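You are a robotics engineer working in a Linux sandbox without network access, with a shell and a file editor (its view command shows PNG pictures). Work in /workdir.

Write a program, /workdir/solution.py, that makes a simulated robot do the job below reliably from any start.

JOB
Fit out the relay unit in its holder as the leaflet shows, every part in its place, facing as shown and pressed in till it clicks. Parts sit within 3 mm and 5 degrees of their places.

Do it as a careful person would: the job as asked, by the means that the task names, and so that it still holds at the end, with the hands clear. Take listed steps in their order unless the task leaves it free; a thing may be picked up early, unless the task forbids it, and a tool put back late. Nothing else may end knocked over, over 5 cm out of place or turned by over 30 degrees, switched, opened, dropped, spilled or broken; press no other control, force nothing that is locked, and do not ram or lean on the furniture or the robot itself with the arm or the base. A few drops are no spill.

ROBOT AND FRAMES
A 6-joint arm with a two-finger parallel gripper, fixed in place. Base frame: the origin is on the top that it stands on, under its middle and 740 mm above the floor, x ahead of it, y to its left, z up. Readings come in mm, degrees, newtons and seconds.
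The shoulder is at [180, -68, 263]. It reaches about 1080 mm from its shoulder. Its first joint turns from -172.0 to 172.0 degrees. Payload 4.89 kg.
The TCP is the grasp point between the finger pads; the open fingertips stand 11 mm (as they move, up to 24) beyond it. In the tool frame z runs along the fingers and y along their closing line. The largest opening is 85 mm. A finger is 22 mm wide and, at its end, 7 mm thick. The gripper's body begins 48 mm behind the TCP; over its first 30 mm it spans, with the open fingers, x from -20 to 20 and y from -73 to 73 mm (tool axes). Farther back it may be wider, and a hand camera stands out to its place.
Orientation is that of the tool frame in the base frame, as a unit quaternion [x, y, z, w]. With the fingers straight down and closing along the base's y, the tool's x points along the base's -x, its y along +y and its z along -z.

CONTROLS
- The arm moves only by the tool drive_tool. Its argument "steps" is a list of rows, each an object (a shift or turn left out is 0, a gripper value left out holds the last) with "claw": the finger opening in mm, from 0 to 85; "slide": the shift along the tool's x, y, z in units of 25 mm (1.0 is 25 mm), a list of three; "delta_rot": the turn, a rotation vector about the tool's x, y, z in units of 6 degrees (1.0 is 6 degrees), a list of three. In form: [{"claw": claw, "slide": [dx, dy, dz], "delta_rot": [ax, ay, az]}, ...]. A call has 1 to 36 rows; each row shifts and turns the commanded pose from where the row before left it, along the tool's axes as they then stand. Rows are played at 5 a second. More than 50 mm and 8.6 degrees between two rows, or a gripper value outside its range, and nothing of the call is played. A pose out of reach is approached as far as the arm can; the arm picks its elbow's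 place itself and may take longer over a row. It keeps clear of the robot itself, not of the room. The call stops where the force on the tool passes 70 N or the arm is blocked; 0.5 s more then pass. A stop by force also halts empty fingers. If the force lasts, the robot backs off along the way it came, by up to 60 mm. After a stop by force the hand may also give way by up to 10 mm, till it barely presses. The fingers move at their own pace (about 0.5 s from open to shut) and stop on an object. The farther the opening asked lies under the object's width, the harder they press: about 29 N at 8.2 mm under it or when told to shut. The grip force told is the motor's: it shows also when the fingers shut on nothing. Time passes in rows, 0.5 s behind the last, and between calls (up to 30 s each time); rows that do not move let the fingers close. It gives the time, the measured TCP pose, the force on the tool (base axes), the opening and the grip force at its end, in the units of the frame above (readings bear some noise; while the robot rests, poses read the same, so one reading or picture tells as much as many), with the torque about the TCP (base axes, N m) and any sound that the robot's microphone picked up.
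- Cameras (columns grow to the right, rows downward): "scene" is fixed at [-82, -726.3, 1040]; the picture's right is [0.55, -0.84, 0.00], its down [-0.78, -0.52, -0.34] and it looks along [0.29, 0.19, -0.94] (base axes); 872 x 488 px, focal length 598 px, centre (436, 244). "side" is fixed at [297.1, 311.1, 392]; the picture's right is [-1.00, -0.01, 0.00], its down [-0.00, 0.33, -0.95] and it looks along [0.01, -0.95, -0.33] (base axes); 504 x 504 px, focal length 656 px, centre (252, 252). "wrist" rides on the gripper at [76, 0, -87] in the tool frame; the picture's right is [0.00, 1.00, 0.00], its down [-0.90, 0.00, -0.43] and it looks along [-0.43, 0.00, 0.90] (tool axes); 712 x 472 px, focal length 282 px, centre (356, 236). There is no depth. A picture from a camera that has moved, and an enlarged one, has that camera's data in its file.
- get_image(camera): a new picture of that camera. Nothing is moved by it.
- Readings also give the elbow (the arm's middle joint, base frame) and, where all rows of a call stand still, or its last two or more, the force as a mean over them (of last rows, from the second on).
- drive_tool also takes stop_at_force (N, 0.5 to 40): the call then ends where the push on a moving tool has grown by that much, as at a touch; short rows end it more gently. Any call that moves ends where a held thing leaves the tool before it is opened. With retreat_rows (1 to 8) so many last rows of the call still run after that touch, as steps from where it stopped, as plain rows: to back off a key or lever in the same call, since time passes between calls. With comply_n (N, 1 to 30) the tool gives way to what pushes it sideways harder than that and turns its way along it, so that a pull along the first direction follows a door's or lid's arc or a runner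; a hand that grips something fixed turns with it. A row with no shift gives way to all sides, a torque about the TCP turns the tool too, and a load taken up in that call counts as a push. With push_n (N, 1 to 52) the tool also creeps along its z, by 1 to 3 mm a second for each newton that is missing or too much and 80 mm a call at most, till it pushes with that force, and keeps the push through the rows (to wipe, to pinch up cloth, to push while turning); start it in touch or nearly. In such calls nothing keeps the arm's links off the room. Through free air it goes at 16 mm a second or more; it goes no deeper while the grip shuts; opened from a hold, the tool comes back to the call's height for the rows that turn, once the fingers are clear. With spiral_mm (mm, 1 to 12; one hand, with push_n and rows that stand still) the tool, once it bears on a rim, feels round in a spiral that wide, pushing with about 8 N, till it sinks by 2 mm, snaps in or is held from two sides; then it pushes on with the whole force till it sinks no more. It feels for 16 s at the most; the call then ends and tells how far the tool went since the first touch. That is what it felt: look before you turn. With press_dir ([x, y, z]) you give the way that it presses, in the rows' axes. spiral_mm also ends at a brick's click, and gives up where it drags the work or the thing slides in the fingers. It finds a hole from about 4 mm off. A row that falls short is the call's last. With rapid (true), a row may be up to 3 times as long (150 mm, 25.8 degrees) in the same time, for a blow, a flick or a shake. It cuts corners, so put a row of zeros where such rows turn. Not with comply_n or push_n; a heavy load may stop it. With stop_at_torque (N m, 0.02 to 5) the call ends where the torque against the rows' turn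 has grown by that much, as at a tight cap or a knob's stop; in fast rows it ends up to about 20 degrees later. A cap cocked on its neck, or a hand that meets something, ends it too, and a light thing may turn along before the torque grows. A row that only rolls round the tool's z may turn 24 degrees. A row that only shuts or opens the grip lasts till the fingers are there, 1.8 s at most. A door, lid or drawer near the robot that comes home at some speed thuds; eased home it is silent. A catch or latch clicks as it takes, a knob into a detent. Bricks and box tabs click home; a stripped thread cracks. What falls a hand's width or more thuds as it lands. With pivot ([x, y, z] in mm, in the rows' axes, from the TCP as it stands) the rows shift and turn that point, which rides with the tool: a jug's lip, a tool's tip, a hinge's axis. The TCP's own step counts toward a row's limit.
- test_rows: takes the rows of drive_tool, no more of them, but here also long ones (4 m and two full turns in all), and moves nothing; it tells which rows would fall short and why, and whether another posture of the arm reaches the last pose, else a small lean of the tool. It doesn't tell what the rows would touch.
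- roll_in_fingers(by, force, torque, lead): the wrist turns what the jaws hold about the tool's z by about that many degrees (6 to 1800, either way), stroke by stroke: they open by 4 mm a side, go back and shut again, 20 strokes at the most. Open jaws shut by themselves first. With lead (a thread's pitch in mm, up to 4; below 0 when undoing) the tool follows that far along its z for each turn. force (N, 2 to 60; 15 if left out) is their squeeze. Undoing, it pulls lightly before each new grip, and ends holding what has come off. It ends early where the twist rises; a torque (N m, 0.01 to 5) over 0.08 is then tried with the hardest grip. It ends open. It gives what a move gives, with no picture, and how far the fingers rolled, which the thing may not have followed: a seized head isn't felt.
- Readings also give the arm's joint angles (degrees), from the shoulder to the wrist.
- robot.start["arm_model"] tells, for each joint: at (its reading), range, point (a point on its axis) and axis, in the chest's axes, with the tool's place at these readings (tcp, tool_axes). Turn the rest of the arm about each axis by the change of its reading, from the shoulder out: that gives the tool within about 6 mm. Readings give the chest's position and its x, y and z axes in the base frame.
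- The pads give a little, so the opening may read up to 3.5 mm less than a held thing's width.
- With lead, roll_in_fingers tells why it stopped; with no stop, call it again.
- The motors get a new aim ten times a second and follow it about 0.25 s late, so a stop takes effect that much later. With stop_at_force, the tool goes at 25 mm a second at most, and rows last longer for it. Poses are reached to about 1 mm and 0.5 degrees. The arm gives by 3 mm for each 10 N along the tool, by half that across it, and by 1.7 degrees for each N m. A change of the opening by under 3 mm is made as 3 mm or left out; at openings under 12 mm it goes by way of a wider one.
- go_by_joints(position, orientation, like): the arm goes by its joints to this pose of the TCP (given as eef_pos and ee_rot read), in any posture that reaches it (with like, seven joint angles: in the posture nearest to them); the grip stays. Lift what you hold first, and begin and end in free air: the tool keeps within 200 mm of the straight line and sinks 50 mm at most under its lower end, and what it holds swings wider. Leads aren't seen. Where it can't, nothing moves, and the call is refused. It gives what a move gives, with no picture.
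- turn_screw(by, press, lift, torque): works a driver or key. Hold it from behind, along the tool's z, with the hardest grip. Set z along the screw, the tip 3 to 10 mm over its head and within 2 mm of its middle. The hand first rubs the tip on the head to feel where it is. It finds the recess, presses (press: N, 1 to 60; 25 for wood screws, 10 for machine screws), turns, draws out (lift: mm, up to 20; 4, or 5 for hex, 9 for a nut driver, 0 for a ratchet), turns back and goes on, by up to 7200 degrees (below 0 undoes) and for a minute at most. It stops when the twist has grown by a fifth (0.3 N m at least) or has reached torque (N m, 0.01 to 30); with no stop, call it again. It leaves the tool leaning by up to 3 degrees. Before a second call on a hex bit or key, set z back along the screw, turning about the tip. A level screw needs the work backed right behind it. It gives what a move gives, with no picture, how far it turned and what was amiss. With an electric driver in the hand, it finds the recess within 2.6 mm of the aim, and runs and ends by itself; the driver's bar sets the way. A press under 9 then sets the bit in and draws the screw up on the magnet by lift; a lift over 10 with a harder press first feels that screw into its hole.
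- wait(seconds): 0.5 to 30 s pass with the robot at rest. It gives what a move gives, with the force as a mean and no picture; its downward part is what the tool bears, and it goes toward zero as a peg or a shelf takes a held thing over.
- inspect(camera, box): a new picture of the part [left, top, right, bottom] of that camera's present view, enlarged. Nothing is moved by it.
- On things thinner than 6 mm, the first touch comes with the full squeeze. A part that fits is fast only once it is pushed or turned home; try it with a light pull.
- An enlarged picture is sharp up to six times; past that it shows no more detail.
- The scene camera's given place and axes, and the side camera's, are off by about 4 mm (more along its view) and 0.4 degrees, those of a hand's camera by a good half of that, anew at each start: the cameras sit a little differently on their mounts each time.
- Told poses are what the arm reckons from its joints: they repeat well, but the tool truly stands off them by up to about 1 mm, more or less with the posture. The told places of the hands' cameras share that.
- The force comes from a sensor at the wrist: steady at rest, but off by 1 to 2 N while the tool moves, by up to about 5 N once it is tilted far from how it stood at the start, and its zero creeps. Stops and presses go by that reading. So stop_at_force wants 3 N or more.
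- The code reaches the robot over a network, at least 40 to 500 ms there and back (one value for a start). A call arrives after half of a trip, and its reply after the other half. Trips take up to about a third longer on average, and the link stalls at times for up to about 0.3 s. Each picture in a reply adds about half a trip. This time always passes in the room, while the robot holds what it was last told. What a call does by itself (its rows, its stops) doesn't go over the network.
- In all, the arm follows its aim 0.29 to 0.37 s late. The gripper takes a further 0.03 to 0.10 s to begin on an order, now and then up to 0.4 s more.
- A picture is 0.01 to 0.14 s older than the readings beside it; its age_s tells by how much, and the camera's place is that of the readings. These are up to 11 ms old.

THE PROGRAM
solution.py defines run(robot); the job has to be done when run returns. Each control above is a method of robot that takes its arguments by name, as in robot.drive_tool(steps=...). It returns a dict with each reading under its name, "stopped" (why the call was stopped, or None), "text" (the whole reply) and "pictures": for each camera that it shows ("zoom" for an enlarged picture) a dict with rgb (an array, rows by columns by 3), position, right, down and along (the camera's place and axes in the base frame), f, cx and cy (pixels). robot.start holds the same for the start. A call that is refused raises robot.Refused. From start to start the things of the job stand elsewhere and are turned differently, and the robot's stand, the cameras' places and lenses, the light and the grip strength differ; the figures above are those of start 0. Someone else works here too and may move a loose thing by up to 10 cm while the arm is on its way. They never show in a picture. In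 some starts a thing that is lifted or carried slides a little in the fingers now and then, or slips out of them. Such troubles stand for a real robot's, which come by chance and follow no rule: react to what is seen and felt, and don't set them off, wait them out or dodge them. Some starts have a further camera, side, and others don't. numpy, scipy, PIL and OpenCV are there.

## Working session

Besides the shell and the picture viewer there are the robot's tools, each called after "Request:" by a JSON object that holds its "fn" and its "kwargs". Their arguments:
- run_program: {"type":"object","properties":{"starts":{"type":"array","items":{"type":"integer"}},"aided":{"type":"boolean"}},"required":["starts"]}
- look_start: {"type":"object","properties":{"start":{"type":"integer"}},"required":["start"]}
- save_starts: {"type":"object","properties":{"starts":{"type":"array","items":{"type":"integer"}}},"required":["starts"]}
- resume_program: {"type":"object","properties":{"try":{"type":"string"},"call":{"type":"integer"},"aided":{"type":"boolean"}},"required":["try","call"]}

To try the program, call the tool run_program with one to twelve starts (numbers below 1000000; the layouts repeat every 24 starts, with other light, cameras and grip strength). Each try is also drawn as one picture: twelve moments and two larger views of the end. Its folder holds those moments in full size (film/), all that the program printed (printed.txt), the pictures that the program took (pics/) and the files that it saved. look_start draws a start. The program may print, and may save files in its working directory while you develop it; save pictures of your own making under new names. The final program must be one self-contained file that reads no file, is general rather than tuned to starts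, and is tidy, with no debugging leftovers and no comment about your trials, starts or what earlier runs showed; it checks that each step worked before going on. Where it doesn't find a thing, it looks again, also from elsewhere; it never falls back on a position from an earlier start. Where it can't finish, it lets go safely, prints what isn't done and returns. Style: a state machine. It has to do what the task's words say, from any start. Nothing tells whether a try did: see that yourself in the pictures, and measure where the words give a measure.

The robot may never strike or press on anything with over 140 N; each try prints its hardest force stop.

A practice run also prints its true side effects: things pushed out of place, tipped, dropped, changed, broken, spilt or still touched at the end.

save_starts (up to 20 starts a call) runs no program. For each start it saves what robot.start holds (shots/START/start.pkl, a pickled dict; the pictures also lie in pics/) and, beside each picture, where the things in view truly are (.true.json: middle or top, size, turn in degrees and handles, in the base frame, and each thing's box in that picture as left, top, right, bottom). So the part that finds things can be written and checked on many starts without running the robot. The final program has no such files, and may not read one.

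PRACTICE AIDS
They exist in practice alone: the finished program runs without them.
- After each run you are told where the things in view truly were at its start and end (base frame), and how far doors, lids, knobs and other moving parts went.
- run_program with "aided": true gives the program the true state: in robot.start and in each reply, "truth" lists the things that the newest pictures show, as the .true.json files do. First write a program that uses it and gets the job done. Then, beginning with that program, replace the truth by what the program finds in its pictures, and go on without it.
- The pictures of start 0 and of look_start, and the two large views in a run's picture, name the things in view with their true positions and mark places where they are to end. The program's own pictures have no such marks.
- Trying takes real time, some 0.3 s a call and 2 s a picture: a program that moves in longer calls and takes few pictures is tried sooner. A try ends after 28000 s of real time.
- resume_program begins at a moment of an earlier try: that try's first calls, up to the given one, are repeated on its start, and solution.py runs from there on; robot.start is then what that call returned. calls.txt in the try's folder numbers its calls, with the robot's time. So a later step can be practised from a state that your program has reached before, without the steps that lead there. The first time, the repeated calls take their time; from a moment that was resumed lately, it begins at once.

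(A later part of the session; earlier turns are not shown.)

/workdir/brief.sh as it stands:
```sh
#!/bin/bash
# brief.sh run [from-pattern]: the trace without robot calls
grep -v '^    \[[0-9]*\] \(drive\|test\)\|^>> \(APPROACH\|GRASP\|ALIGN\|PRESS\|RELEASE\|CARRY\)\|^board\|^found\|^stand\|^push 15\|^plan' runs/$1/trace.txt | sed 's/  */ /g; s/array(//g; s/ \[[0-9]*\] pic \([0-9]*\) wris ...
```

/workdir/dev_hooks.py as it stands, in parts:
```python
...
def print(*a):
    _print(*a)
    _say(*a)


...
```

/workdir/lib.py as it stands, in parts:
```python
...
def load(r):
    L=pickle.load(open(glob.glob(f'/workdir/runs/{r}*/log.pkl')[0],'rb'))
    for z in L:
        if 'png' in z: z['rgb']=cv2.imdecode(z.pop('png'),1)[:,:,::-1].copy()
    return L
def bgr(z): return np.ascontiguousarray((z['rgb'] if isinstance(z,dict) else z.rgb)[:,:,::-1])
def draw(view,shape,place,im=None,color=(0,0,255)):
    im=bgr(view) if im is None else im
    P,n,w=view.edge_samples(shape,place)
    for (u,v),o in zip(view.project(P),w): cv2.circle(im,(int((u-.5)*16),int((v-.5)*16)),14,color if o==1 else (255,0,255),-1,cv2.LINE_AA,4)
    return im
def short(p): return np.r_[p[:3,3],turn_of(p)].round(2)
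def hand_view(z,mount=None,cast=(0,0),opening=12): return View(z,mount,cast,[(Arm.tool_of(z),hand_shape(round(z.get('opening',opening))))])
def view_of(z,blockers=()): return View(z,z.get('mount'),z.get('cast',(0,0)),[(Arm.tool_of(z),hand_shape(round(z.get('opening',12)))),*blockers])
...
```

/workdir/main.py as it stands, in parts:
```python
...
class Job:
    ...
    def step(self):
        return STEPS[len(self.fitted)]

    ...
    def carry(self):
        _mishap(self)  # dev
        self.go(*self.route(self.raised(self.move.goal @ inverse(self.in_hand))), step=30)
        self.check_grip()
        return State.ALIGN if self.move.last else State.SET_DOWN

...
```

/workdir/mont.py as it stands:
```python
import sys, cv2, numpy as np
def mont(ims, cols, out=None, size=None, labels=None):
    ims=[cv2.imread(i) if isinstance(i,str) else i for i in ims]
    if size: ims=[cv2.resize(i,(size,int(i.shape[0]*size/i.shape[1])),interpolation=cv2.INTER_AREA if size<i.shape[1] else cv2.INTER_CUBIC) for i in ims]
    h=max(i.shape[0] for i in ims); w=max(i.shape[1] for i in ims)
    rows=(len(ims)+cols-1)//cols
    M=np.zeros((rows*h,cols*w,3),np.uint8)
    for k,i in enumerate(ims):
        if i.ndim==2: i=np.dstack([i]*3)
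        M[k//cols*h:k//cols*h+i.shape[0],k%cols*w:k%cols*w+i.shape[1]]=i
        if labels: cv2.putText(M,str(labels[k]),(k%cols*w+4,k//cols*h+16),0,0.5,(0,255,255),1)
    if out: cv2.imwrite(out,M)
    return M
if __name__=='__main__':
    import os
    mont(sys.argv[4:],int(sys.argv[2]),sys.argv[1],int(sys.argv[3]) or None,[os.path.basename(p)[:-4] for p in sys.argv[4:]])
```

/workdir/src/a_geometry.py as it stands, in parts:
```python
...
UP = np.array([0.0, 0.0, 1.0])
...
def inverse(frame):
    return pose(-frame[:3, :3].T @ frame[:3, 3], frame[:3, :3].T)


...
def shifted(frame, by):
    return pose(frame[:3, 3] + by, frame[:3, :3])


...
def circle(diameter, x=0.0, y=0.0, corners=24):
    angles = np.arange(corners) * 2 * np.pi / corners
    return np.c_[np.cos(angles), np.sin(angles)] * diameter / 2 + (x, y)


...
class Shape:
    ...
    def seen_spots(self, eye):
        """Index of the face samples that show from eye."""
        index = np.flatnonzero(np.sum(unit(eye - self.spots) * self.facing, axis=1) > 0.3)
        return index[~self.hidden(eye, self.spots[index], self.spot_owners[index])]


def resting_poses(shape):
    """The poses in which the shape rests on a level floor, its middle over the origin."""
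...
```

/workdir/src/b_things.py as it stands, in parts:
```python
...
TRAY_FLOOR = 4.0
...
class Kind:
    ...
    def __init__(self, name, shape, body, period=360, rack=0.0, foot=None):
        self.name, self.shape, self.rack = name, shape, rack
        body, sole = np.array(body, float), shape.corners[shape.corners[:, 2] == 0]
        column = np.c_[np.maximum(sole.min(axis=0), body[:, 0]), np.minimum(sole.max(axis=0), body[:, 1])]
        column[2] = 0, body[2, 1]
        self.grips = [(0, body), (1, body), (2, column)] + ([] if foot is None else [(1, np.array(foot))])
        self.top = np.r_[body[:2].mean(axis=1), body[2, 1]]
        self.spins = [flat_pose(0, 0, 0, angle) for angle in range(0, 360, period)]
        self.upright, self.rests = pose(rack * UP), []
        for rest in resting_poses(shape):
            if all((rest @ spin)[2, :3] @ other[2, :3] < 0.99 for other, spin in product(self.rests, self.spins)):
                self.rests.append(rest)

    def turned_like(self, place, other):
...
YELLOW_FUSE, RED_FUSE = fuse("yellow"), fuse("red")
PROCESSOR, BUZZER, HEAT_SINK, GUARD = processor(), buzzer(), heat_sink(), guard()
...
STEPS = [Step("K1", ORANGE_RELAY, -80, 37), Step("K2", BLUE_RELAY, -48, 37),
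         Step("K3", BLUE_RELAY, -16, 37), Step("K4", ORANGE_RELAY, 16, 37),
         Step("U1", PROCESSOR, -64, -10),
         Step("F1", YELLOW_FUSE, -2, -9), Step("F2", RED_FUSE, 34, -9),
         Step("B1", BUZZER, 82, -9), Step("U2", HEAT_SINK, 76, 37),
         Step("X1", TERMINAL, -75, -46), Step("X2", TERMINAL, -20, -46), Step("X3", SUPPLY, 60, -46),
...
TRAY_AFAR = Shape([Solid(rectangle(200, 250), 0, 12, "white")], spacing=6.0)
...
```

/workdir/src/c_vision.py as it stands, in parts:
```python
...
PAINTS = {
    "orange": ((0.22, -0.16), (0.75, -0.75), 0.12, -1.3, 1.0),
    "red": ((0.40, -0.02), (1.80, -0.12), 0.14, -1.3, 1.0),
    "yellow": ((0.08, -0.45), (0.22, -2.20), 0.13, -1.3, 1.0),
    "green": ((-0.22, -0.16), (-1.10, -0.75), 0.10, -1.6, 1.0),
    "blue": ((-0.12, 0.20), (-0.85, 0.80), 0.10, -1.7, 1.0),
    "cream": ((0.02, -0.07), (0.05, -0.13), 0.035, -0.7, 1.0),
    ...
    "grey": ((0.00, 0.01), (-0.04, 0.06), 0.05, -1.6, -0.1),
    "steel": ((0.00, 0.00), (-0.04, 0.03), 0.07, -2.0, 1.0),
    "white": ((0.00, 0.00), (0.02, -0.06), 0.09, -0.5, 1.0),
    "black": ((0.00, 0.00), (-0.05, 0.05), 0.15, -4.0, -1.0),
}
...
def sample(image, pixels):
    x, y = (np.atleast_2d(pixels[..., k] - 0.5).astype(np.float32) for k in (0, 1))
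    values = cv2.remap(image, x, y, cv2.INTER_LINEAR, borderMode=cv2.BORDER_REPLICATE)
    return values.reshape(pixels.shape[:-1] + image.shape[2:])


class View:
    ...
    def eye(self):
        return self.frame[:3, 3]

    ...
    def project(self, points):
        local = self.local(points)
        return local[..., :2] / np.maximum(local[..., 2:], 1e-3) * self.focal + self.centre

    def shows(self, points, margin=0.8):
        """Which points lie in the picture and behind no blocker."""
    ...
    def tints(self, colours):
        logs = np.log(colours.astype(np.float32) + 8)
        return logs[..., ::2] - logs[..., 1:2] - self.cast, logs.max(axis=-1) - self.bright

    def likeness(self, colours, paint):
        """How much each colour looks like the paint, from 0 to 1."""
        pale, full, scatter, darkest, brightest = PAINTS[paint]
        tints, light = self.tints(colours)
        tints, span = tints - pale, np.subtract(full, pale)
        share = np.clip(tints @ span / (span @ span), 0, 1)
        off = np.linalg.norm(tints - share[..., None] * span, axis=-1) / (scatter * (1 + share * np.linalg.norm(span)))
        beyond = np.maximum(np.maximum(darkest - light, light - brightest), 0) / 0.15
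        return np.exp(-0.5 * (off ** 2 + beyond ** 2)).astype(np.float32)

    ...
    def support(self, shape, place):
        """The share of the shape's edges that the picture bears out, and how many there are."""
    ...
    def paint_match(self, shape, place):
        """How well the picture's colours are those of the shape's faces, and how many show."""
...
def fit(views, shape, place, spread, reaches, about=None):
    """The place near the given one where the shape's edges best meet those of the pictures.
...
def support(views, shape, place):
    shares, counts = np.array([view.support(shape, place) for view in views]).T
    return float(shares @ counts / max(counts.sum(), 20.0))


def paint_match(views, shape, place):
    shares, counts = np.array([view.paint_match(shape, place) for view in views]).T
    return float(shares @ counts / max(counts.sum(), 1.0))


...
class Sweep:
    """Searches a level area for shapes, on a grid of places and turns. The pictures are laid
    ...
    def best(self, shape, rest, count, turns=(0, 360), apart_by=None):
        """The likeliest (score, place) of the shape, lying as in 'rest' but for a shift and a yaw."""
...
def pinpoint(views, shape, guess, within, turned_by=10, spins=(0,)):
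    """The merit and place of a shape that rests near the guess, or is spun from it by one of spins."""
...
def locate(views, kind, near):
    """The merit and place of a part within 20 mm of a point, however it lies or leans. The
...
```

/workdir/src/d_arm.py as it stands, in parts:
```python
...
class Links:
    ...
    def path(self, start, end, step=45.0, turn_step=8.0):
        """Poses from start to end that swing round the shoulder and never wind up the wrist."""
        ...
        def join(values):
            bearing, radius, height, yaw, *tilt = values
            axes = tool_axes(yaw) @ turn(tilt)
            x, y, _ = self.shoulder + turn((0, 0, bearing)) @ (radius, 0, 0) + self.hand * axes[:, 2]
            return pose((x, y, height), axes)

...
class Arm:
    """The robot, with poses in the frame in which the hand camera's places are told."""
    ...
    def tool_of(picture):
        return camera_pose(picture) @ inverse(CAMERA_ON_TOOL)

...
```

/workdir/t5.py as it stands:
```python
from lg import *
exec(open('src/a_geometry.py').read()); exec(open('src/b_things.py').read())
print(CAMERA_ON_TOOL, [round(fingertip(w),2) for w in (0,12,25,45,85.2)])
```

```bash
cd /workdir && ./brief.sh 021_start2 | grep -v '^>> CHOOSE\|^push\|^touch\|^#[0-9]* held 0.[6-9]\|^#[0-9]* at 0.[6-9]\|hover 0.[7-9]\|^>> RECOVER\|^>> SEARCH\|^nought 1\|^>> READ\|^>> SET_D' | cut -c1-150 | tail -n +5 | head -90; grep -h leaflet runs/021*/trace.txt; grep -A8 '>> DRAG F1' runs/021_start1/trace.txt | grep drive | cut -c1-170 | head -16
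```

```text
#3 #4 #5 #6 #7 >> SURVEY K1
#8 #9 >> CHOOSE K1
grasp orange relay [ 187.38 -313.34 4. -0.09 0.04 -99.63] pitch 0 0 yaw -10 w 12.6 z [ 0. -2. 36.75] last True goal up [-0. 0. 1.]
MISHAP [ 185.38 -325.86 69.05 -11.05 12.72 -98.27] 14.909408350040714
Trouble in CARRY: the orange relay slipped from the fingers
#12 search [(0.72, [ 110.71, -334.92, 9.7 , 69.3 , 69.17, -69.37])), (0.55, [ 106.57, -334.91, 9.71, 69.58, -68.94, 69.67])), (0.49, [ 107.75, -335.11
#13 #14 #15 close 0.77 [ 109.62 -335.32 6.97 70.36 71.72 -68.77] [-1. -0.02 -0.04] -0.5444601785854237
grasp orange relay [ 278.58 -244.39 4.16 -0.12 -0.23 -109.75] pitch 5 5 yaw -20 w 12.6 z [ 0. -0.11 37.96] last True goal up [-0. 0. 1.]
#20 seated 0.95 [ 0.1 -0.19 1.91 1.44 -0. -0.53]
grasp blue relay [ 255.48 -331.22 4.13 0.36 0.27 -91.3 ] pitch 0 0 yaw -1 w 12.6 z [ 0. -2. 33.] last True goal up [-0. 0. 1.]
MISHAP [ 279.23 -459.52 71.63 -26.29 26.82 -87.63] 34.030033651902194
Trouble in CARRY: the blue relay slipped from the fingers
#23 search [(0.92, [ 282.4 , -378.17, 10.08, -83.05, 59.76, 82.4 ])), (0.77, [ 286.37, -376.91, 10.17, -55.26, -77.64, -55.07])), (0.52, [ 282.25, -38
#24 #25 #26 close 0.79 [ 282.45 -378.26 11.08 -85.86 61.4 80.96] [-1. 0. -0.06] 3.213576008791284
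grasp blue relay [ 210.52 -225.87 4. 0.44 0.41 -115.27] pitch 20 20 yaw -25 w 12.6 z [ 0. 5.03 35.67] last True goal up [-0. 0. 1.]
#31 seated 0.96 [ 0.25 -0.27 1.92 0.69 0.2 -0.54]
>> FIND_ROOM K3
#32 clutter 0.41932818
grasp blue relay [ 282.45 -378.26 11.08 -85.86 61.4 80.96] pitch -28 65 yaw -71 w 25.0 z [-23.32 -2. 30.53] last False goal up [ 0. -0. 1.]
MISHAP [ 122.2 -500.52 79.98 -96.76 69.47 72.04] -13.488061289761212
down [-0.49 0.42 -0.16 0.12 0.13 0.16]
grasp blue relay [ 103. -550.66 0.03 0.01 -0.06 135.02] pitch 0 0 yaw -135 w 12.6 z [ 0. -2. 33.] last True goal up [-0. 0. 1.]
#40 seated 0.88 [ 0.33 -0.48 0.85 0.65 0.12 0.76]
grasp orange relay [ 109.62 -335.32 6.97 70.36 71.72 -68.77] pitch 1 0 yaw 0 w 26.5 z [-20.86 -2. 13.25] last False goal up [-1. 0. -0.]
MISHAP [ 108.38 -374.65 80.61 47. 98.37 -94.5 ] 37.52938163999293
Trouble in CARRY: the orange relay slipped from the fingers
#43 search [(0.55, [ 16.29, -344.58, 10. , 80.95, -61.04, 80.86])), (0.55, [ 16.31, -344.59, 10.04, 80.97, -61.02, 80.89])), (0.45, [ 19.9 , -343.48, 
#44 #45 #46 close 0.75 [ 14.86 -344.17 6.15 81.81 -60.48 81.34] [ 1. 0. -0.] -0.2966325720093055
grasp orange relay [ 14.86 -344.17 6.15 81.81 -60.48 81.34] pitch -30 60 yaw -253 w 25.0 z [22.47 -2. 29.32] last False goal up [-0. 0. 1.]
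#48 at 0.0 [-0. 0.22 0.09 -0.18 -0. 0. ] tool off [ 0.45 -0.7 -0.04 0.1 0.2 -0.29]
Trouble in GRASP: the orange relay isn't between the fingers
#49 search [(0.74, [ 84.65, -282.94, 9.98, 80.71, -61.18, 80.82])), (0.73, [ 84.29, -283.11, 9.99, 81.39, -60.72, 81.44])), (0.6, [ 88.21, -282.1 , 10
#50 #51 #52 close 0.79 [ 85.04 -282.32 6. 80.62 -61.39 80.73] [ 1. -0. -0.] -0.39177295397431244
grasp orange relay [ 85.04 -282.32 6. 80.62 -61.39 80.73] pitch -30 60 yaw -254 w 25.0 z [22.47 -2. 29.32] last False goal up [-0. 0. 1.]
#55 held 1.0 [-0.3 -0.4 0.2] [ 0.3 -0.2 -0.3]
down [ 0.48 -0.04 0.38 0. -0.2 0.08]
grasp orange relay [ 103. -550.66 0.03 0.04 0.03 -89.98] pitch 0 0 yaw 0 w 12.6 z [ 0. -2. 42.] last True goal up [-0. 0. 1.]
Trouble in CARRY: stopped in row 12: the held thing left the tool; the commanded pose is now the measured one
#58 search [(0.52, [ 300.28, -583.69, 10.34, 35.26, -84.78, 35.36])), (0.51, [ 302.99, -586.31, 10.21, 100.37, 42.12, -100.53])), (0.39, [ 303.09, -58
#59 #60 #61 close 0.55 [ 306.93 -583.53 36.5 120.59 65.82 -99.27] [-0.9 -0.32 -0.3 ] 19.442320645806628
grasp orange relay [ 306.93 -583.53 36.5 120.59 65.82 -99.27] pitch 15 -5 yaw -52 w 26.5 z [-21.28 -3.86 13.25] last False goal up [-1. 0. -0.]
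#62 hover 0.54 [ 0.1 0.06 0.42 0.28 -0.26 0.11]
Trouble in APPROACH: the orange relay isn't where it was
#63 search [(0.54, [ 309.48, -588.8 , 18.48, 82.94, -41.06, -40.82])), (0.53, [ 304.85, -584.1 , 30.81, -69.11, 165.21, -2.1 ])), (0.48, [ 303.7 , -58
#64 #65 #66 close 0.57 [ 306.96 -583.44 36.47 119.89 66.59 -100.39] [-0.9 -0.34 -0.29] 19.552491377261013
grasp orange relay [ 306.96 -583.44 36.47 119.89 66.59 -100.39] pitch 16 -5 yaw -52 w 26.5 z [-21.28 -3.86 13.25] last False goal up [-1. 0. -0.]
#67 hover 0.6 [-0.06 0.19 0.26 0.05 0.06 0.2 ]
down [-0.06 0.06 0.46 -0.1 0.1 -0.17]
grasp orange relay [ 102.99 -537.17 6.39 69.31 69.32 -69.24] pitch 60 -30 yaw -90 w 25.0 z [-17.29 -2. 40.29] last True goal up [-0. 0. 1.]
#74 seated 0.9 [-0.11 0.09 1.07 -0.14 -0.73 -0.06]
grasp processor module [ 334.63 -892.65 3.77 0.4 0.05 -79.95] pitch -10 -10 yaw -80 w 21.0 z [-8.5 0. 36.03] last True goal up [-0. -0. 1.]
MISHAP [ 253.21 -597.77 71.91 -6.08 -7.12 -79.82] -8.730248966793287
Trouble in CARRY: the processor module slipped from the fingers
#77 search [(0.57, [ 249.99, -598.26, 3.84, -0.06, 0.18, -81.65])), (0.57, [ 249.99, -598.26, 3.84, -0.06, 0.18, -81.65])), (0.54, [ 252.75, -597.76, 
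#78 #79 #80 close 0.66 [ 252.35 -598.25 19.83 1.44 -1.6 -82.39] [0. 0.03 1. ] 19.58838553970974
grasp processor module [ 252.35 -598.25 19.83 1.44 -1.6 -82.39] pitch 0 0 yaw -82 w 21.0 z [-4.4 0. 34.49] last True goal up [-0. -0. 1.]
#81 hover 0.69 [-0.5 0.15 0.59 0.08 0.12 -0.12]
#85 seated 0.89 [-0.56 -0.23 0.55 -0.24 -0.11 -0.32]
grasp yellow fuse [ 221.02 -887.28 7.37 -0.08 0.1 -85.02] pitch 0 0 yaw -85 w 5.4 z [-0. 0. 33.34] last True goal up [-0. 0. 1.]
MISHAP [ 250.64 -590.86 77.97 23.41 25. -82.91] 30.944655730316654
Trouble in CARRY: the yellow fuse slipped from the fingers
#89 search [(0.9, [ 277.04, -631.26, 29.32, 22.62, 115.2 , 114.95])), (0.88, [ 277.32, -631.36, 29.28, 21.51, 115.9 , 115.63])), (0.71, [ 293.15, -611
#90 #91 #92 close 0.87 [ 277.45 -631.51 27.88 -108.36 19.07 -16.3 ] [ 0.03 -0.94 -0.33] 18.686418541806866
nought 0
>> DRAG F1
#94 search [(0.92, [ 278.78, -626.73, 29.25, 13.8 , 120.51, 120.21])), (0.91, [ 278.76, -626.79, 29.27, 13.79, 120.49, 120.24])), (0.74, [ 282.18, -61
#95 #96 #97 close 0.79 [ 278.53 -627.3 22.54 -90.32 12.13 -9.84] [-0.02 -1. -0.02] 19.29390877109141
nought -1
>> DRAG F1
Trouble in DRAG: no way to get at the yellow fuse
#99 search [(0.97, [ 278.39, -627.43, 29.36, 14.99, 119.6 , 119.74])), (0.97, [ 278.38, -627.44, 29.36, 15.01, 119.6 , 119.73])), (0.74, [ 285.18, -62
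#100 #101 #102 close 0.85 [ 278.59 -627.23 21.72 13.26 119.52 119.14] [-0.02 1. -0. ] 18.799661611928464
nought -1
>> DRAG F1
Trouble in DRAG: no way to get at the yellow fuse
#104 search [(0.97, [ 278.54, -626.76, 29.29, 14.42, 120.14, 119.89])), (0.96, [ 278.38, -626.73, 29.29, 15.03, 119.8 , 119.54])), (0.81, [ 271.54, -6
#105 #106 #107 close 0.84 [ 278.62 -627.27 21.89 13.03 119.08 119.51] [-0.02 1. 0.01] 19.002260110593102
>> LEAVE F1
Not done: yellow fuse at F1, red fuse at F2, buzzer at B1, heat sink at U2, terminal block at X1, terminal block at X2, supply block at X3, relay guar
leaflet [-120.    162.      0.      0.      0.    -10.37]
leaflet [ 60.   190.     0.     0.     0.     2.72]
    [398] drive_tool 19  t891.4 p[196.4, -959.7, 52.2] F[0.1, 0.4, 0.6] op0.0/30.8  (5.8s)
    [399] drive_tool 10 {'stop_at_force': 3} t894.1 p[196.1, -959.5, 42.9] F[0.6, 0.0, -0.1] op0.0/30.7  (3.3s)
    [400] drive_tool 14 {'stop_at_force': 20} t897.7 p[211.8, -933.1, 40.9] F[0.1, 0.1, 0.7] op0.0/30.5  (4.3s)
    [401] drive_tool 3  t899.1 p[211.8, -933.4, 87.2] F[-0.1, 0.4, -0.1] op0.0/30.1  (1.7s)
    [403] drive_tool 7  t901.4 p[297.7, -881.3, 171.3] F[0.3, -0.1, 0.8] op0.0/30.3  (2.2s)
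    [418] drive_tool 19  t963.5 p[197.2, -959.1, 51.0] F[0.1, 0.3, 0.4] op0.0/30.6  (4.5s)
    [419] drive_tool 9 {'stop_at_force': 3} t966.1 p[197.3, -958.7, 42.0] F[0.3, 0.0, 0.7] op0.0/30.8  (2.1s)
    [420] drive_tool 14 {'stop_at_force': 20} t969.7 p[211.8, -933.2, 40.6] F[0.4, 0.1, 1.1] op0.0/30.5  (2.9s)
    [421] drive_tool 3  t971.0 p[211.8, -933.1, 86.4] F[0.2, 0.4, 0.0] op0.0/30.2  (0.9s)
    [423] drive_tool 9  t973.7 p[298.7, -881.3, 170.8] F[0.0, 0.2, -0.2] op0.0/30.2  (2.4s)
    [438] drive_tool 19  t1033.2 p[196.9, -959.0, 51.3] F[0.4, 0.2, 0.4] op0.0/30.7  (5.3s)
    [439] drive_tool 9 {'stop_at_force': 3} t1035.8 p[196.7, -959.4, 42.1] F[0.6, 0.3, 0.4] op0.0/30.5  (2.2s)
    [440] drive_tool 14 {'stop_at_force': 20} t1039.4 p[211.8, -932.7, 40.3] F[0.0, -0.2, 1.0] op0.0/29.9  (2.9s)
    [441] drive_tool 3  t1040.7 p[211.6, -932.8, 87.1] F[1.3, -0.7, 0.4] op0.0/30.5  (1.1s)
    [443] drive_tool 7  t1043.0 p[298.1, -881.1, 171.5] F[-0.8, 0.0, -0.4] op0.0/31.1  (2.0s)
    [458] drive_tool 19  t1102.8 p[196.5, -959.4, 51.6] F[0.5, -0.5, 0.2] op0.0/30.4  (5.2s)
```

```bash
cd /workdir && cat > t24.py <<'EOF'
from lib import *
import sys
K={s.name:s.kind for s in STEPS}
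ims=[];lab=[]
for r,i0 in (('021_start2',59),('021_start1',13),('021_start1',71),('021_start2',95)):
    L=load(r); z=L[i0]; k=K[z['step']]; vs=[view_of(L[i]) for i in range(i0,i0+3)]
    t=time.time(); m,p=locate(vs,k,z['near']); print(r,i0,round(m,2),short(p),round(time.time()-t,1),[(round(v.support(k.shape,p)[0],2),round(v.paint_match(k.shape,p)[0],2)) for v in vs])
    for v in vs: ims.append(draw(v,k.shape,p)); lab.append(f'{r} {i0}')
mont(ims,3,'v/a.png',500,lab)
EOF
python3 t24.py
```

```text
021_start2 59 0.54 [ 306.93 -583.54   36.49  120.49   66.01  -99.39] 11.0 [(np.float64(0.75), np.float64(0.64)), (np.float64(0.62), np.float64(0.68)), (np.float64(0.7), np.float64(0.83))]
021_start1 13 0.57 [ 294.73 -646.66   45.41 -166.05   68.94   -0.66] 10.6 [(np.float64(0.92), np.float64(0.87)), (np.float64(0.77), np.float64(0.58)), (np.float64(0.8), np.float64(0.61))]
021_start1 71 0.59 [ 281.95 -595.37   36.93  126.5   126.46   -0.18] 14.6 [(np.float64(0.89), np.float64(0.83)), (np.float64(0.58), np.float64(0.86)), (np.float64(0.64), np.float64(0.83))]
021_start2 95 0.77 [ 278.53 -627.3    22.54   15.94  121.19  119.49] 8.1 [(np.float64(0.95), np.float64(0.99)), (np.float64(0.69), np.float64(0.99)), (np.float64(0.81), np.float64(0.88))]
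```

View /workdir/v/a.png

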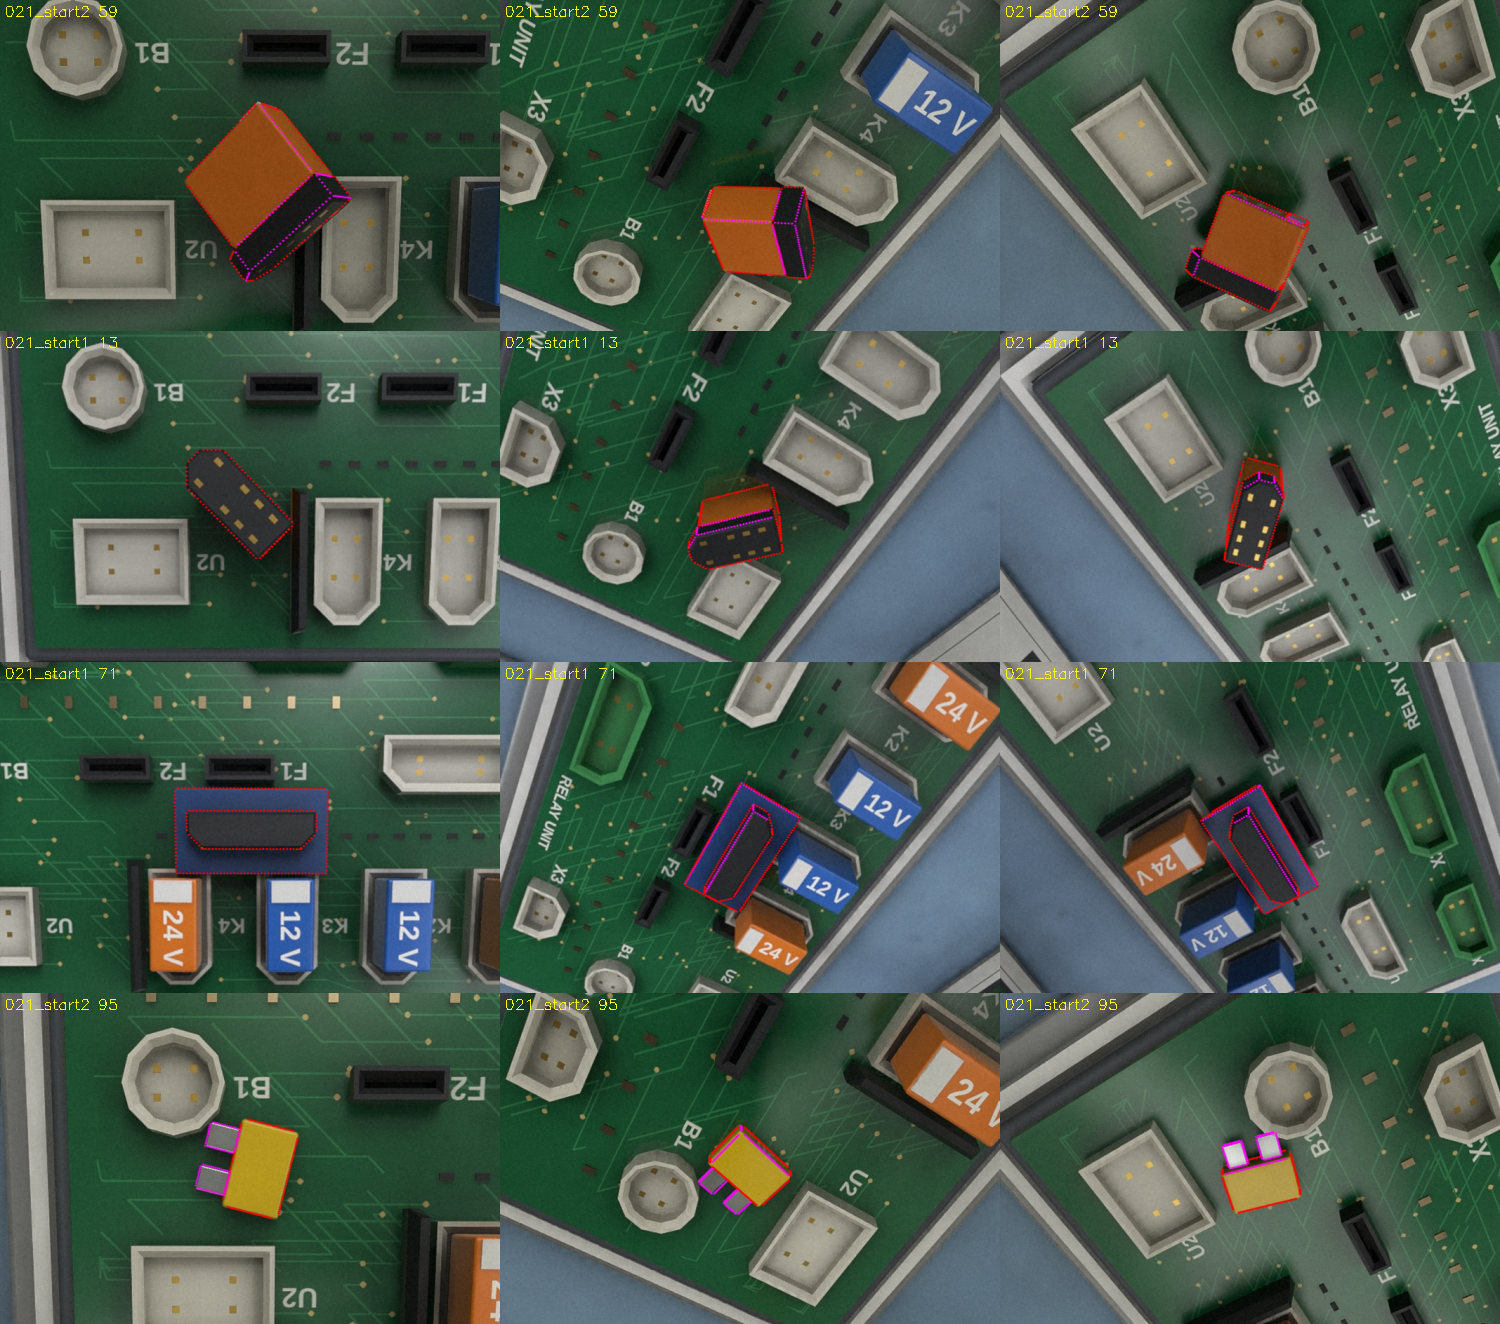

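```bash
cd /workdir && cat > t25.py <<'EOF'
from lib import *
import sys,collections
K={s.name:s.kind for s in STEPS}
S=collections.defaultdict(list)
for r in sys.argv[1:]:
    L=load(r)
    for z in L:
        if z.get('place') is None or z.get('tag'): continue
        k=K[z['step']]; v=view_of(z); p=z['place'] if z.get('in_hand') is None else Arm.tool_of(z)@z['in_hand']
        p=fit([v],k.shape,p,(1,1,1,1,1,1),(1.5,1,.6))
        if v.support(k.shape,p)[0]<0.6: continue
        sh=k.shape; idx=sh.seen_spots(carry(inverse(p),v.eye)); idx=idx[v.shows(carry(p,sh.spots[idx]))]
        if not len(idx): continue
        col=sample(v.rgb,v.project(carry(p,sh.spots[idx])))
        for paint in np.unique(sh.paints[idx]):
            for n in np.unique(sh.facing[idx].round(0),axis=0):
                m=(sh.paints[idx]==paint)&np.all(sh.facing[idx].round(0)==n,axis=1)
                if m.sum()>=6:
                    t,l=v.tints(col[m]); S[k.name,paint].append(np.r_[np.median(t,axis=0),np.median(l),np.median(v.likeness(col[m],paint))])
for key,a in S.items():
    a=np.array(a); bad=a[a[:,3]<0.5]
    print(key,len(a),'bad',len(bad), '' if not len(bad) else np.percentile(bad[:,:3],[10,50,90],axis=0).T.round(2).tolist())
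EOF
python3 t25.py 021_start1 021_start2 016_start7 016_start13 016_start19 016_start22 015_start5
```

```text
('orange relay', np.str_('black')) 85 bad 10 [[-0.06, 0.06, 0.11], [-0.07, -0.05, 0.08], [-0.98, -0.78, -0.55]]
('orange relay', np.str_('orange')) 171 bad 29 [[0.58, 0.61, 0.66], [-1.23, -1.06, -0.96], [-0.77, -0.01, 0.1]]
('orange relay', np.str_('white')) 81 bad 4 [[-0.09, -0.07, -0.06], [0.07, 0.08, 0.1], [-0.92, -0.67, -0.58]]
('blue relay', np.str_('black')) 53 bad 4 [[0.0, 0.01, 0.01], [-0.01, -0.0, 0.01], [-1.01, -0.98, -0.96]]
('blue relay', np.str_('blue')) 138 bad 0 
('blue relay', np.str_('white')) 81 bad 0 
('processor module', np.str_('blue')) 95 bad 3 [[-0.71, -0.7, -0.66], [0.37, 0.38, 0.4], [-0.8, -0.59, -0.5]]
('processor module', np.str_('steel')) 89 bad 27 [[-0.25, -0.18, -0.12], [-0.01, 0.06, 0.13], [-0.49, -0.32, -0.2]]
('processor module', np.str_('black')) 20 bad 2 [[-0.01, -0.01, -0.01], [0.03, 0.03, 0.04], [-0.75, -0.74, -0.73]]
('yellow fuse', np.str_('yellow')) 86 bad 1 [[0.16, 0.16, 0.16], [-0.54, -0.54, -0.54], [-1.42, -1.42, -1.42]]
('red fuse', np.str_('red')) 68 bad 12 [[0.01, 0.77, 1.03], [-0.35, -0.12, -0.03], [-1.48, -1.38, -0.34]]
('buzzer', np.str_('cream')) 106 bad 3 [[-0.02, -0.02, -0.01], [-0.13, -0.12, -0.09], [-0.64, -0.47, -0.45]]
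('heat sink', np.str_('grey')) 40 bad 0 
('terminal block', np.str_('green')) 80 bad 0 
('supply block', np.str_('black')) 15 bad 0 
('supply block', np.str_('grey')) 40 bad 0 
('relay guard', np.str_('tinted')) 20 bad 11 [[-0.11, -0.09, -0.07], [-0.0, 0.01, 0.03], [-0.47, -0.28, -0.24]]
```

```bash
cd /workdir && cat >> t25.py <<'EOF'
pickle.dump(dict(S),open('/tmp/S.pkl','wb'))
EOF
python3 t25.py 021_start1 021_start2 016_start7 016_start13 016_start19 016_start22 015_start5 016_start8 016_start10 016_start11 016_start15 016_start16 016_start18 015_start12 015_start17 015_start20 >/dev/null; python3 - <<'EOF'
import pickle,numpy as np,cv2
import sys; sys.path.insert(0,'/workdir')
from lib import *
S=pickle.load(open('/tmp/S.pkl','rb'))
im=np.full((900,1300,3),255,np.uint8)
P=lambda t:(int(500+t[0]*400),int(300-t[1]*270))
C={'orange':(0,128,255),'red':(0,0,255),'yellow':(0,200,200),'green':(0,160,0),'blue':(255,0,0),'steel':(120,120,120),'black':(0,0,0),'tinted':(200,200,0),'cream':(200,0,200)}
for (k,p),a in S.items():
    if p in C:
        for t in a: cv2.circle(im,P(t),2,C[p],-1 if t[3]>0.5 else 1)
for p,c in C.items(): cv2.line(im,P(PAINTS[p][0]),P(PAINTS[p][1]),c,1)
cv2.imwrite('/workdir/v/a.png',im)
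for key,a in S.items():
    a=np.array(a); print(key[0],key[1],len(a),(a[:,3]<0.5).sum(),np.percentile(a[:,:3],[2,50,98],axis=0).T.round(2).tolist())
EOF
```

```text
orange relay black 158 22 [[-0.16, -0.01, 0.11], [-0.08, 0.01, 0.17], [-1.6, -1.35, -0.7]]
orange relay orange 339 62 [[0.39, 0.55, 0.65], [-1.27, -0.61, -0.24], [-0.76, -0.09, 0.19]]
orange relay white 171 4 [[-0.04, 0.02, 0.03], [-0.02, 0.0, 0.06], [-0.59, -0.05, 0.18]]
blue relay black 111 6 [[-0.18, -0.02, 0.02], [-0.05, 0.0, 0.16], [-1.61, -1.31, -0.97]]
blue relay blue 289 0 [[-0.86, -0.44, -0.14], [0.32, 0.53, 0.64], [-0.9, -0.3, -0.0]]
blue relay white 171 0 [[0.0, 0.01, 0.03], [-0.01, 0.0, 0.01], [-0.45, -0.02, 0.25]]
processor module blue 185 3 [[-0.66, -0.44, -0.12], [0.27, 0.49, 0.56], [-0.96, -0.56, -0.11]]
processor module steel 179 50 [[-0.25, -0.01, 0.02], [-0.02, 0.0, 0.13], [-0.87, -0.39, -0.07]]
processor module black 32 2 [[-0.13, 0.0, 0.03], [-0.04, 0.04, 0.17], [-1.97, -1.46, -0.74]]
yellow fuse yellow 176 6 [[0.09, 0.17, 0.2], [-1.76, -1.35, -0.48], [-1.49, -0.19, 0.49]]
red fuse red 162 36 [[0.52, 1.08, 1.42], [-0.39, -0.09, -0.0], [-1.6, -0.27, 0.37]]
buzzer cream 315 20 [[-0.01, 0.03, 0.04], [-0.12, -0.08, -0.06], [-0.79, -0.2, 0.13]]
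heat sink grey 130 0 [[-0.04, -0.02, 0.0], [0.03, 0.04, 0.06], [-1.03, -0.5, -0.05]]
terminal block green 260 0 [[-0.81, -0.67, -0.4], [-0.53, -0.47, -0.32], [-1.2, -0.52, -0.26]]
supply block black 40 0 [[-0.08, -0.05, 0.03], [-0.03, 0.06, 0.13], [-1.56, -1.41, -1.1]]
supply block grey 130 0 [[-0.06, -0.01, 0.01], [0.01, 0.04, 0.09], [-1.35, -0.58, -0.02]]
relay guard tinted 61 33 [[-0.12, -0.08, -0.06], [-0.02, 0.01, 0.03], [-0.5, -0.31, -0.09]]
```

View /workdir/v/a.png

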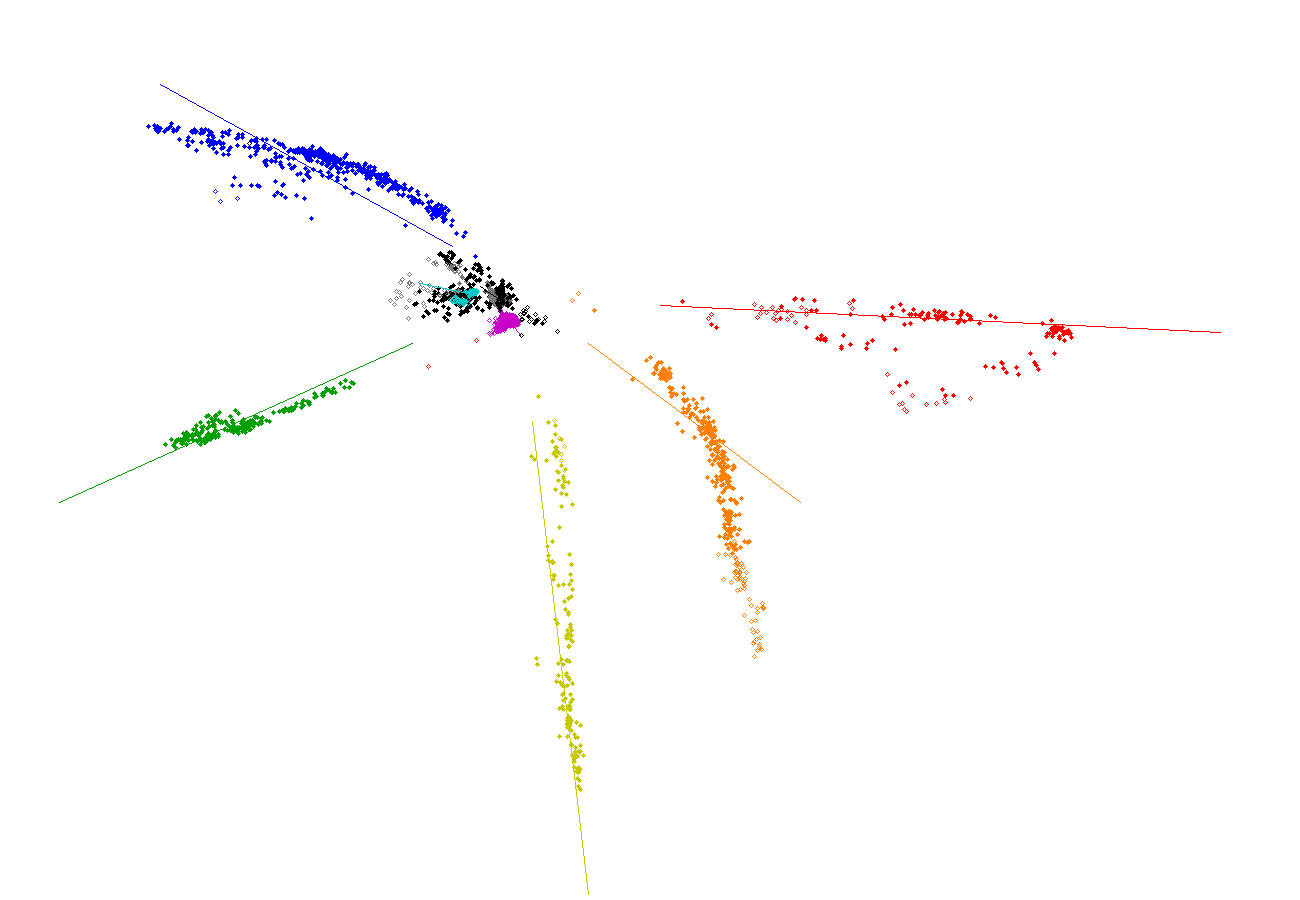

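```bash
cd /workdir && python3 - <<'EOF'
def edit(path,*pairs):
    s=open(path).read()
    for a,b in pairs:
        assert s.count(a)==1,(path,s.count(a),a)
        s=s.replace(a,b)
    open(path,'w').write(s)
open('ed.py','w').write('''def edit(path,*pairs):
    s=open(path).read()
    for a,b in pairs:
        assert s.count(a)==1,(path,s.count(a),a)
        s=s.replace(a,b)
    open(path,'w').write(s)
''')
edit('src/c_vision.py',
('''    "orange": ((0.22, -0.16), (0.75, -0.75), 0.12, -1.3, 1.0),
    "red": ((0.40, -0.02), (1.80, -0.12), 0.14, -1.3, 1.0),
    "yellow": ((0.08, -0.45), (0.22, -2.20), 0.13, -1.3, 1.0),
''','''    "orange": ((0.40, -0.20), (0.70, -1.40), 0.11, -1.3, 1.0),
    "red": ((0.50, -0.03), (1.70, -0.22), 0.14, -1.7, 1.0),
    "yellow": ((0.12, -0.45), (0.21, -2.20), 0.12, -1.6, 1.0),
'''),
('''    "blue": ((-0.12, 0.20), (-0.85, 0.80), 0.10, -1.7, 1.0),''','''    "blue": ((-0.12, 0.28), (-0.90, 0.72), 0.10, -1.7, 1.0),'''),
('''    "steel": ((0.00, 0.00), (-0.04, 0.03), 0.07, -2.0, 1.0),''','''    "steel": ((0.00, 0.00), (-0.16, 0.06), 0.07, -2.0, 1.0),'''),
('''    "black": ((0.00, 0.00), (-0.05, 0.05), 0.15, -4.0, -1.0),''','''    "black": ((0.00, 0.00), (-0.05, 0.05), 0.15, -4.0, -0.9),'''),
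('''        """How much each colour looks like the paint, from 0 to 1."""''','''        """How much each colour looks like the paint, from 0 to 1. Any colour may show through a tinted part."""'''),
('''        return np.exp(-0.5 * (off ** 2 + beyond ** 2)).astype(np.float32)''','''        return np.maximum(np.exp(-0.5 * (off ** 2 + beyond ** 2)), 0.65 * (paint == "tinted")).astype(np.float32)'''))
edit('src/b_things.py',
('''        for rest in resting_poses(shape):
            if all((rest @ spin)[2, :3] @ other[2, :3] < 0.99 for other, spin in product(self.rests, self.spins)):
''','''        for rest in resting_poses(shape):
            rest = min((rest @ spin for spin in self.spins), key=lambda same: round(abs(same[2, 0]), 2))
            if all(rest[2, :3] @ other[2, :3] < 0.99 for other in self.rests):
'''))
EOF
cat > t26.py <<'EOF'
# survey regression: best true and best false merit per kind
from lib import *
import sys
KINDS = sorted(dict.fromkeys(step.kind for step in STEPS), key=lambda kind: -kind.shape.radius)
for r in sys.argv[1:]:
    L=load(r); z=[z for z in L if z.get('tag')=='over'][0]; board=[z for z in L if z.get('step')][-1]['board']; v=hand_view(z)
    trays=[t for _,t in Sweep([v], board, (450, 250), 6, 170).best(TRAY_AFAR, np.eye(4), 2, (-90, 90))]
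    trays.sort(key=lambda tray: -np.linalg.norm(tray[:2, 3]))
    i0=[i for i,z in enumerate(L) if z.get('place') is not None][0]-2
    out={k:[] for k in KINDS}
    for tray,z in zip(trays,L[i0:i0+2]):
        sw=Sweep([view_of(z)], tray, (105, 130), 2, 75)
        for k in KINDS:
            for sc,rough in sw.best(k.shape,shifted(k.upright,TRAY_FLOOR*UP),4):
                if sc>0.3: out[k].append((round(pinpoint(sw.views,k.shape,rough,9,spins=(0,180))[0],2),round(sc,2)))
    print(r,' | '.join(k.name[:6]+' '+' '.join(f'{a}' for a,b in sorted(o,reverse=True)[:sum(s.kind is k for s in STEPS)+1]) for k,o in out.items()),flush=True)
EOF
(python3 t26.py 016_start7 016_start8 016_start10 016_start11 016_start13 016_start14 > /tmp/a.out &  python3 t26.py 016_start15 016_start16 016_start18 016_start19 016_start21 016_start22 > /tmp/b.out; wait); cat /tmp/a.out /tmp/b.out
```

```text
016_start7 relay  0.85 0.38 | proces 0.76 0.41 | heat s 0.79 0.77 | orange 0.76 0.76 0.69 | blue r 0.89 0.89 0.83 | termin 0.91 0.84 0.83 | supply 0.9 0.76 | buzzer 0.79 0.78 | yellow 0.86 0.86 | red fu 0.77 0.77
016_start8 relay  0.78 0.35 | proces 0.84 0.34 | heat s 0.68 0.68 | orange 0.88 0.87 0.87 | blue r 0.83 0.83 0.82 | termin 0.87 0.86 0.86 | supply 0.79 0.6 | buzzer 0.67 0.67 | yellow 0.93 0.92 | red fu 0.85 0.85
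016_start10 relay  0.83 0.55 | proces 0.88 0.87 | heat s 0.73 0.71 | orange 0.86 0.86 0.85 | blue r 0.85 0.85 0.83 | termin 0.87 0.86 0.76 | supply 0.74 0.71 | buzzer 0.69 0.67 | yellow 0.8 0.8 | red fu 0.63 0.63
016_start11 relay  0.83 0.56 | proces 0.76 0.42 | heat s 0.75 0.75 | orange 0.76 0.75 0.7 | blue r 0.9 0.9 0.88 | termin 0.88 0.88 0.81 | supply 0.85 0.65 | buzzer 0.81 0.8 | yellow 0.85 0.85 | red fu 0.83 0.82
016_start13 relay  0.78 0.35 | proces 0.73 0.43 | heat s 0.81 0.81 | orange 0.88 0.81 0.41 | blue r 0.88 0.88 0.84 | termin 0.91 0.9 0.89 | supply 0.83 0.64 | buzzer 0.75 0.73 | yellow 0.87 0.86 | red fu 0.74 0.74
016_start14 relay  0.65 0.46 | proces 0.7 0.46 | heat s 0.7 0.7 | orange 0.84 0.83 0.82 | blue r 0.87 0.86 0.75 | termin 0.81 0.79 0.66 | supply 0.91 0.72 | buzzer 0.71 0.71 | yellow 0.81 0.8 | red fu 0.78 0.78
016_start15 relay  0.83 0.36 | proces 0.9 0.55 | heat s 0.8 0.76 | orange 0.9 0.89 0.78 | blue r 0.86 0.86 0.85 | termin 0.88 0.88 0.85 | supply 0.82 0.69 | buzzer 0.78 0.77 | yellow 0.91 0.91 | red fu 0.83 0.83
016_start16 relay  0.85 0.32 | proces 0.83 0.39 | heat s 0.74 0.74 | orange 0.87 0.76 0.35 | blue r 0.87 0.87 0.81 | termin 0.79 0.79 0.76 | supply 0.85 0.67 | buzzer 0.75 0.74 | yellow 0.88 0.87 | red fu 0.81 0.81
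016_start18 relay  0.76 0.39 | proces 0.8 0.41 | heat s 0.73 0.73 | orange 0.9 0.83 0.83 | blue r 0.86 0.86 0.86 | termin 0.91 0.9 0.83 | supply 0.91 0.74 | buzzer 0.71 0.7 | yellow 0.78 0.78 | red fu 0.4 0.4
016_start19 relay  0.69 0.36 | proces 0.81 0.81 | heat s 0.7 0.67 | orange 0.89 0.88 0.71 | blue r 0.89 0.89 0.87 | termin 0.85 0.85 0.84 | supply 0.86 0.6 | buzzer 0.77 0.77 | yellow 0.88 0.88 | red fu 0.82 0.82
016_start21 relay  0.77 0.6 | proces 0.85 0.5 | heat s 0.79 0.79 | orange 0.77 0.77 0.75 | blue r 0.89 0.89 0.87 | termin 0.94 0.88 0.88 | supply 0.89 0.7 | buzzer 0.8 0.78 | yellow 0.85 0.85 | red fu 0.81 0.77
016_start22 relay  0.74 0.37 | proces 0.76 0.39 | heat s 0.74 0.74 | orange 0.85 0.85 0.78 | blue r 0.89 0.89 0.79 | termin 0.89 0.82 0.82 | supply 0.88 0.72 | buzzer 0.73 0.73 | yellow 0.84 0.84 | red fu 0.78 0.78
```

```bash
cd /workdir && grep -h 'found red\|SEARCH' runs/016_start18/trace.txt; cat > t27.py <<'EOF'
from lib import *
ims=[]
for r,k in (('016_start18',RED_FUSE),('016_start21',GUARD)):
    L=load(r); z=[z for z in L if z.get('tag')=='over'][0]; board=[z for z in L if z.get('step')][-1]['board']; v=hand_view(z)
    trays=[t for _,t in Sweep([v], board, (450, 250), 6, 170).best(TRAY_AFAR, np.eye(4), 2, (-90, 90))]
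    trays.sort(key=lambda tray: -np.linalg.norm(tray[:2, 3]))
    i0=[i for i,z in enumerate(L) if z.get('place') is not None][0]-2
    for tray,z in zip(trays,L[i0:i0+2]):
        v=view_of(z); sw=Sweep([v], tray, (105, 130), 2, 75); im=bgr(v)
        for sc,rough in sw.best(k.shape,shifted(k.upright,TRAY_FLOOR*UP),4):
            if sc>0.3:
                m,p=pinpoint(sw.views,k.shape,rough,9,spins=(0,180)); print(r,round(sc,2),round(m,2),short(p),v.support(k.shape,p),v.paint_match(k.shape,p))
                if m>0.39: draw(v,k.shape,p,im)
        ims.append(im)
mont(ims,2,'v/a.png',712)
EOF
python3 t27.py
```

```text
found red fuse 0.72 [ 112.89 -766.35    6.8    -0.02   -0.16 -122.9 ]
016_start18 0.89 0.4 [ 116.69 -768.79    6.82   -0.01    0.02 -122.55] (np.float64(0.6023892555001739), np.float64(164.60000000000002)) (np.float64(0.5442710518836975), 156)
016_start18 0.58 0.4 [ 116.7  -768.8     6.9     0.12    0.07   57.69] (np.float64(0.6054200168332291), np.float64(164.6)) (np.float64(0.5446773171424866), 156)
016_start18 0.44 0.4 [ 116.68 -768.79    6.81    0.02    0.01   57.45] (np.float64(0.6051937364838553), np.float64(164.6)) (np.float64(0.5441160202026367), 156)
016_start18 0.38 0.39 [ 116.67 -768.78    6.8     0.03    0.01   57.45] (np.float64(0.5924749040247526), np.float64(164.6)) (np.float64(0.545326292514801), 156)
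016_start21 0.5 0.3 [ 212.73 -785.55    3.77   -0.13   -0.16   67.59] (np.float64(0.41090550861170316), np.float64(295.0)) (np.float64(0.6500000357627869), 264)
016_start21 0.48 0.25 [ 195.63 -828.      3.86   -0.13   -0.13   68.  ] (np.float64(0.343270674957694), np.float64(274.6)) (np.float64(0.6500000357627869), 259)
016_start21 0.46 0.32 [ 355.37 -890.63    4.22    0.05   -0.1  -112.5 ] (np.float64(0.4379888642641182), np.float64(275.2)) (np.float64(0.6500000357627869), 154)
016_start21 0.43 0.29 [ 263.66 -759.2     4.04    0.2    -0.04  157.58] (np.float64(0.3907187225166195), np.float64(281.8)) (np.float64(0.6500000357627869), 154)
016_start21 0.85 0.77 [ 320.26 -275.9     4.7    -0.09    0.39 -100.29] (np.float64(0.7895875668457474), np.float64(243.20000000000002)) (np.float64(0.9724885821342468), 154)
016_start21 0.47 0.34 [ 227.26 -184.01    3.82   -0.2     0.06  167.69] (np.float64(0.461491338350607), np.float64(281.8)) (np.float64(0.6500000357627869), 154)
016_start21 0.45 0.6 [ 324.37 -253.26    4.86   -0.3     0.24 -100.25] (np.float64(0.6425087803937631), np.float64(243.20000000000002)) (np.float64(0.918742299079895), 154)
016_start21 0.44 0.35 [ 290.64 -333.7     4.45    0.03   -0.11  167.71] (np.float64(0.43873884719895184), np.float64(295.0)) (np.float64(0.7152469158172607), 154)
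```

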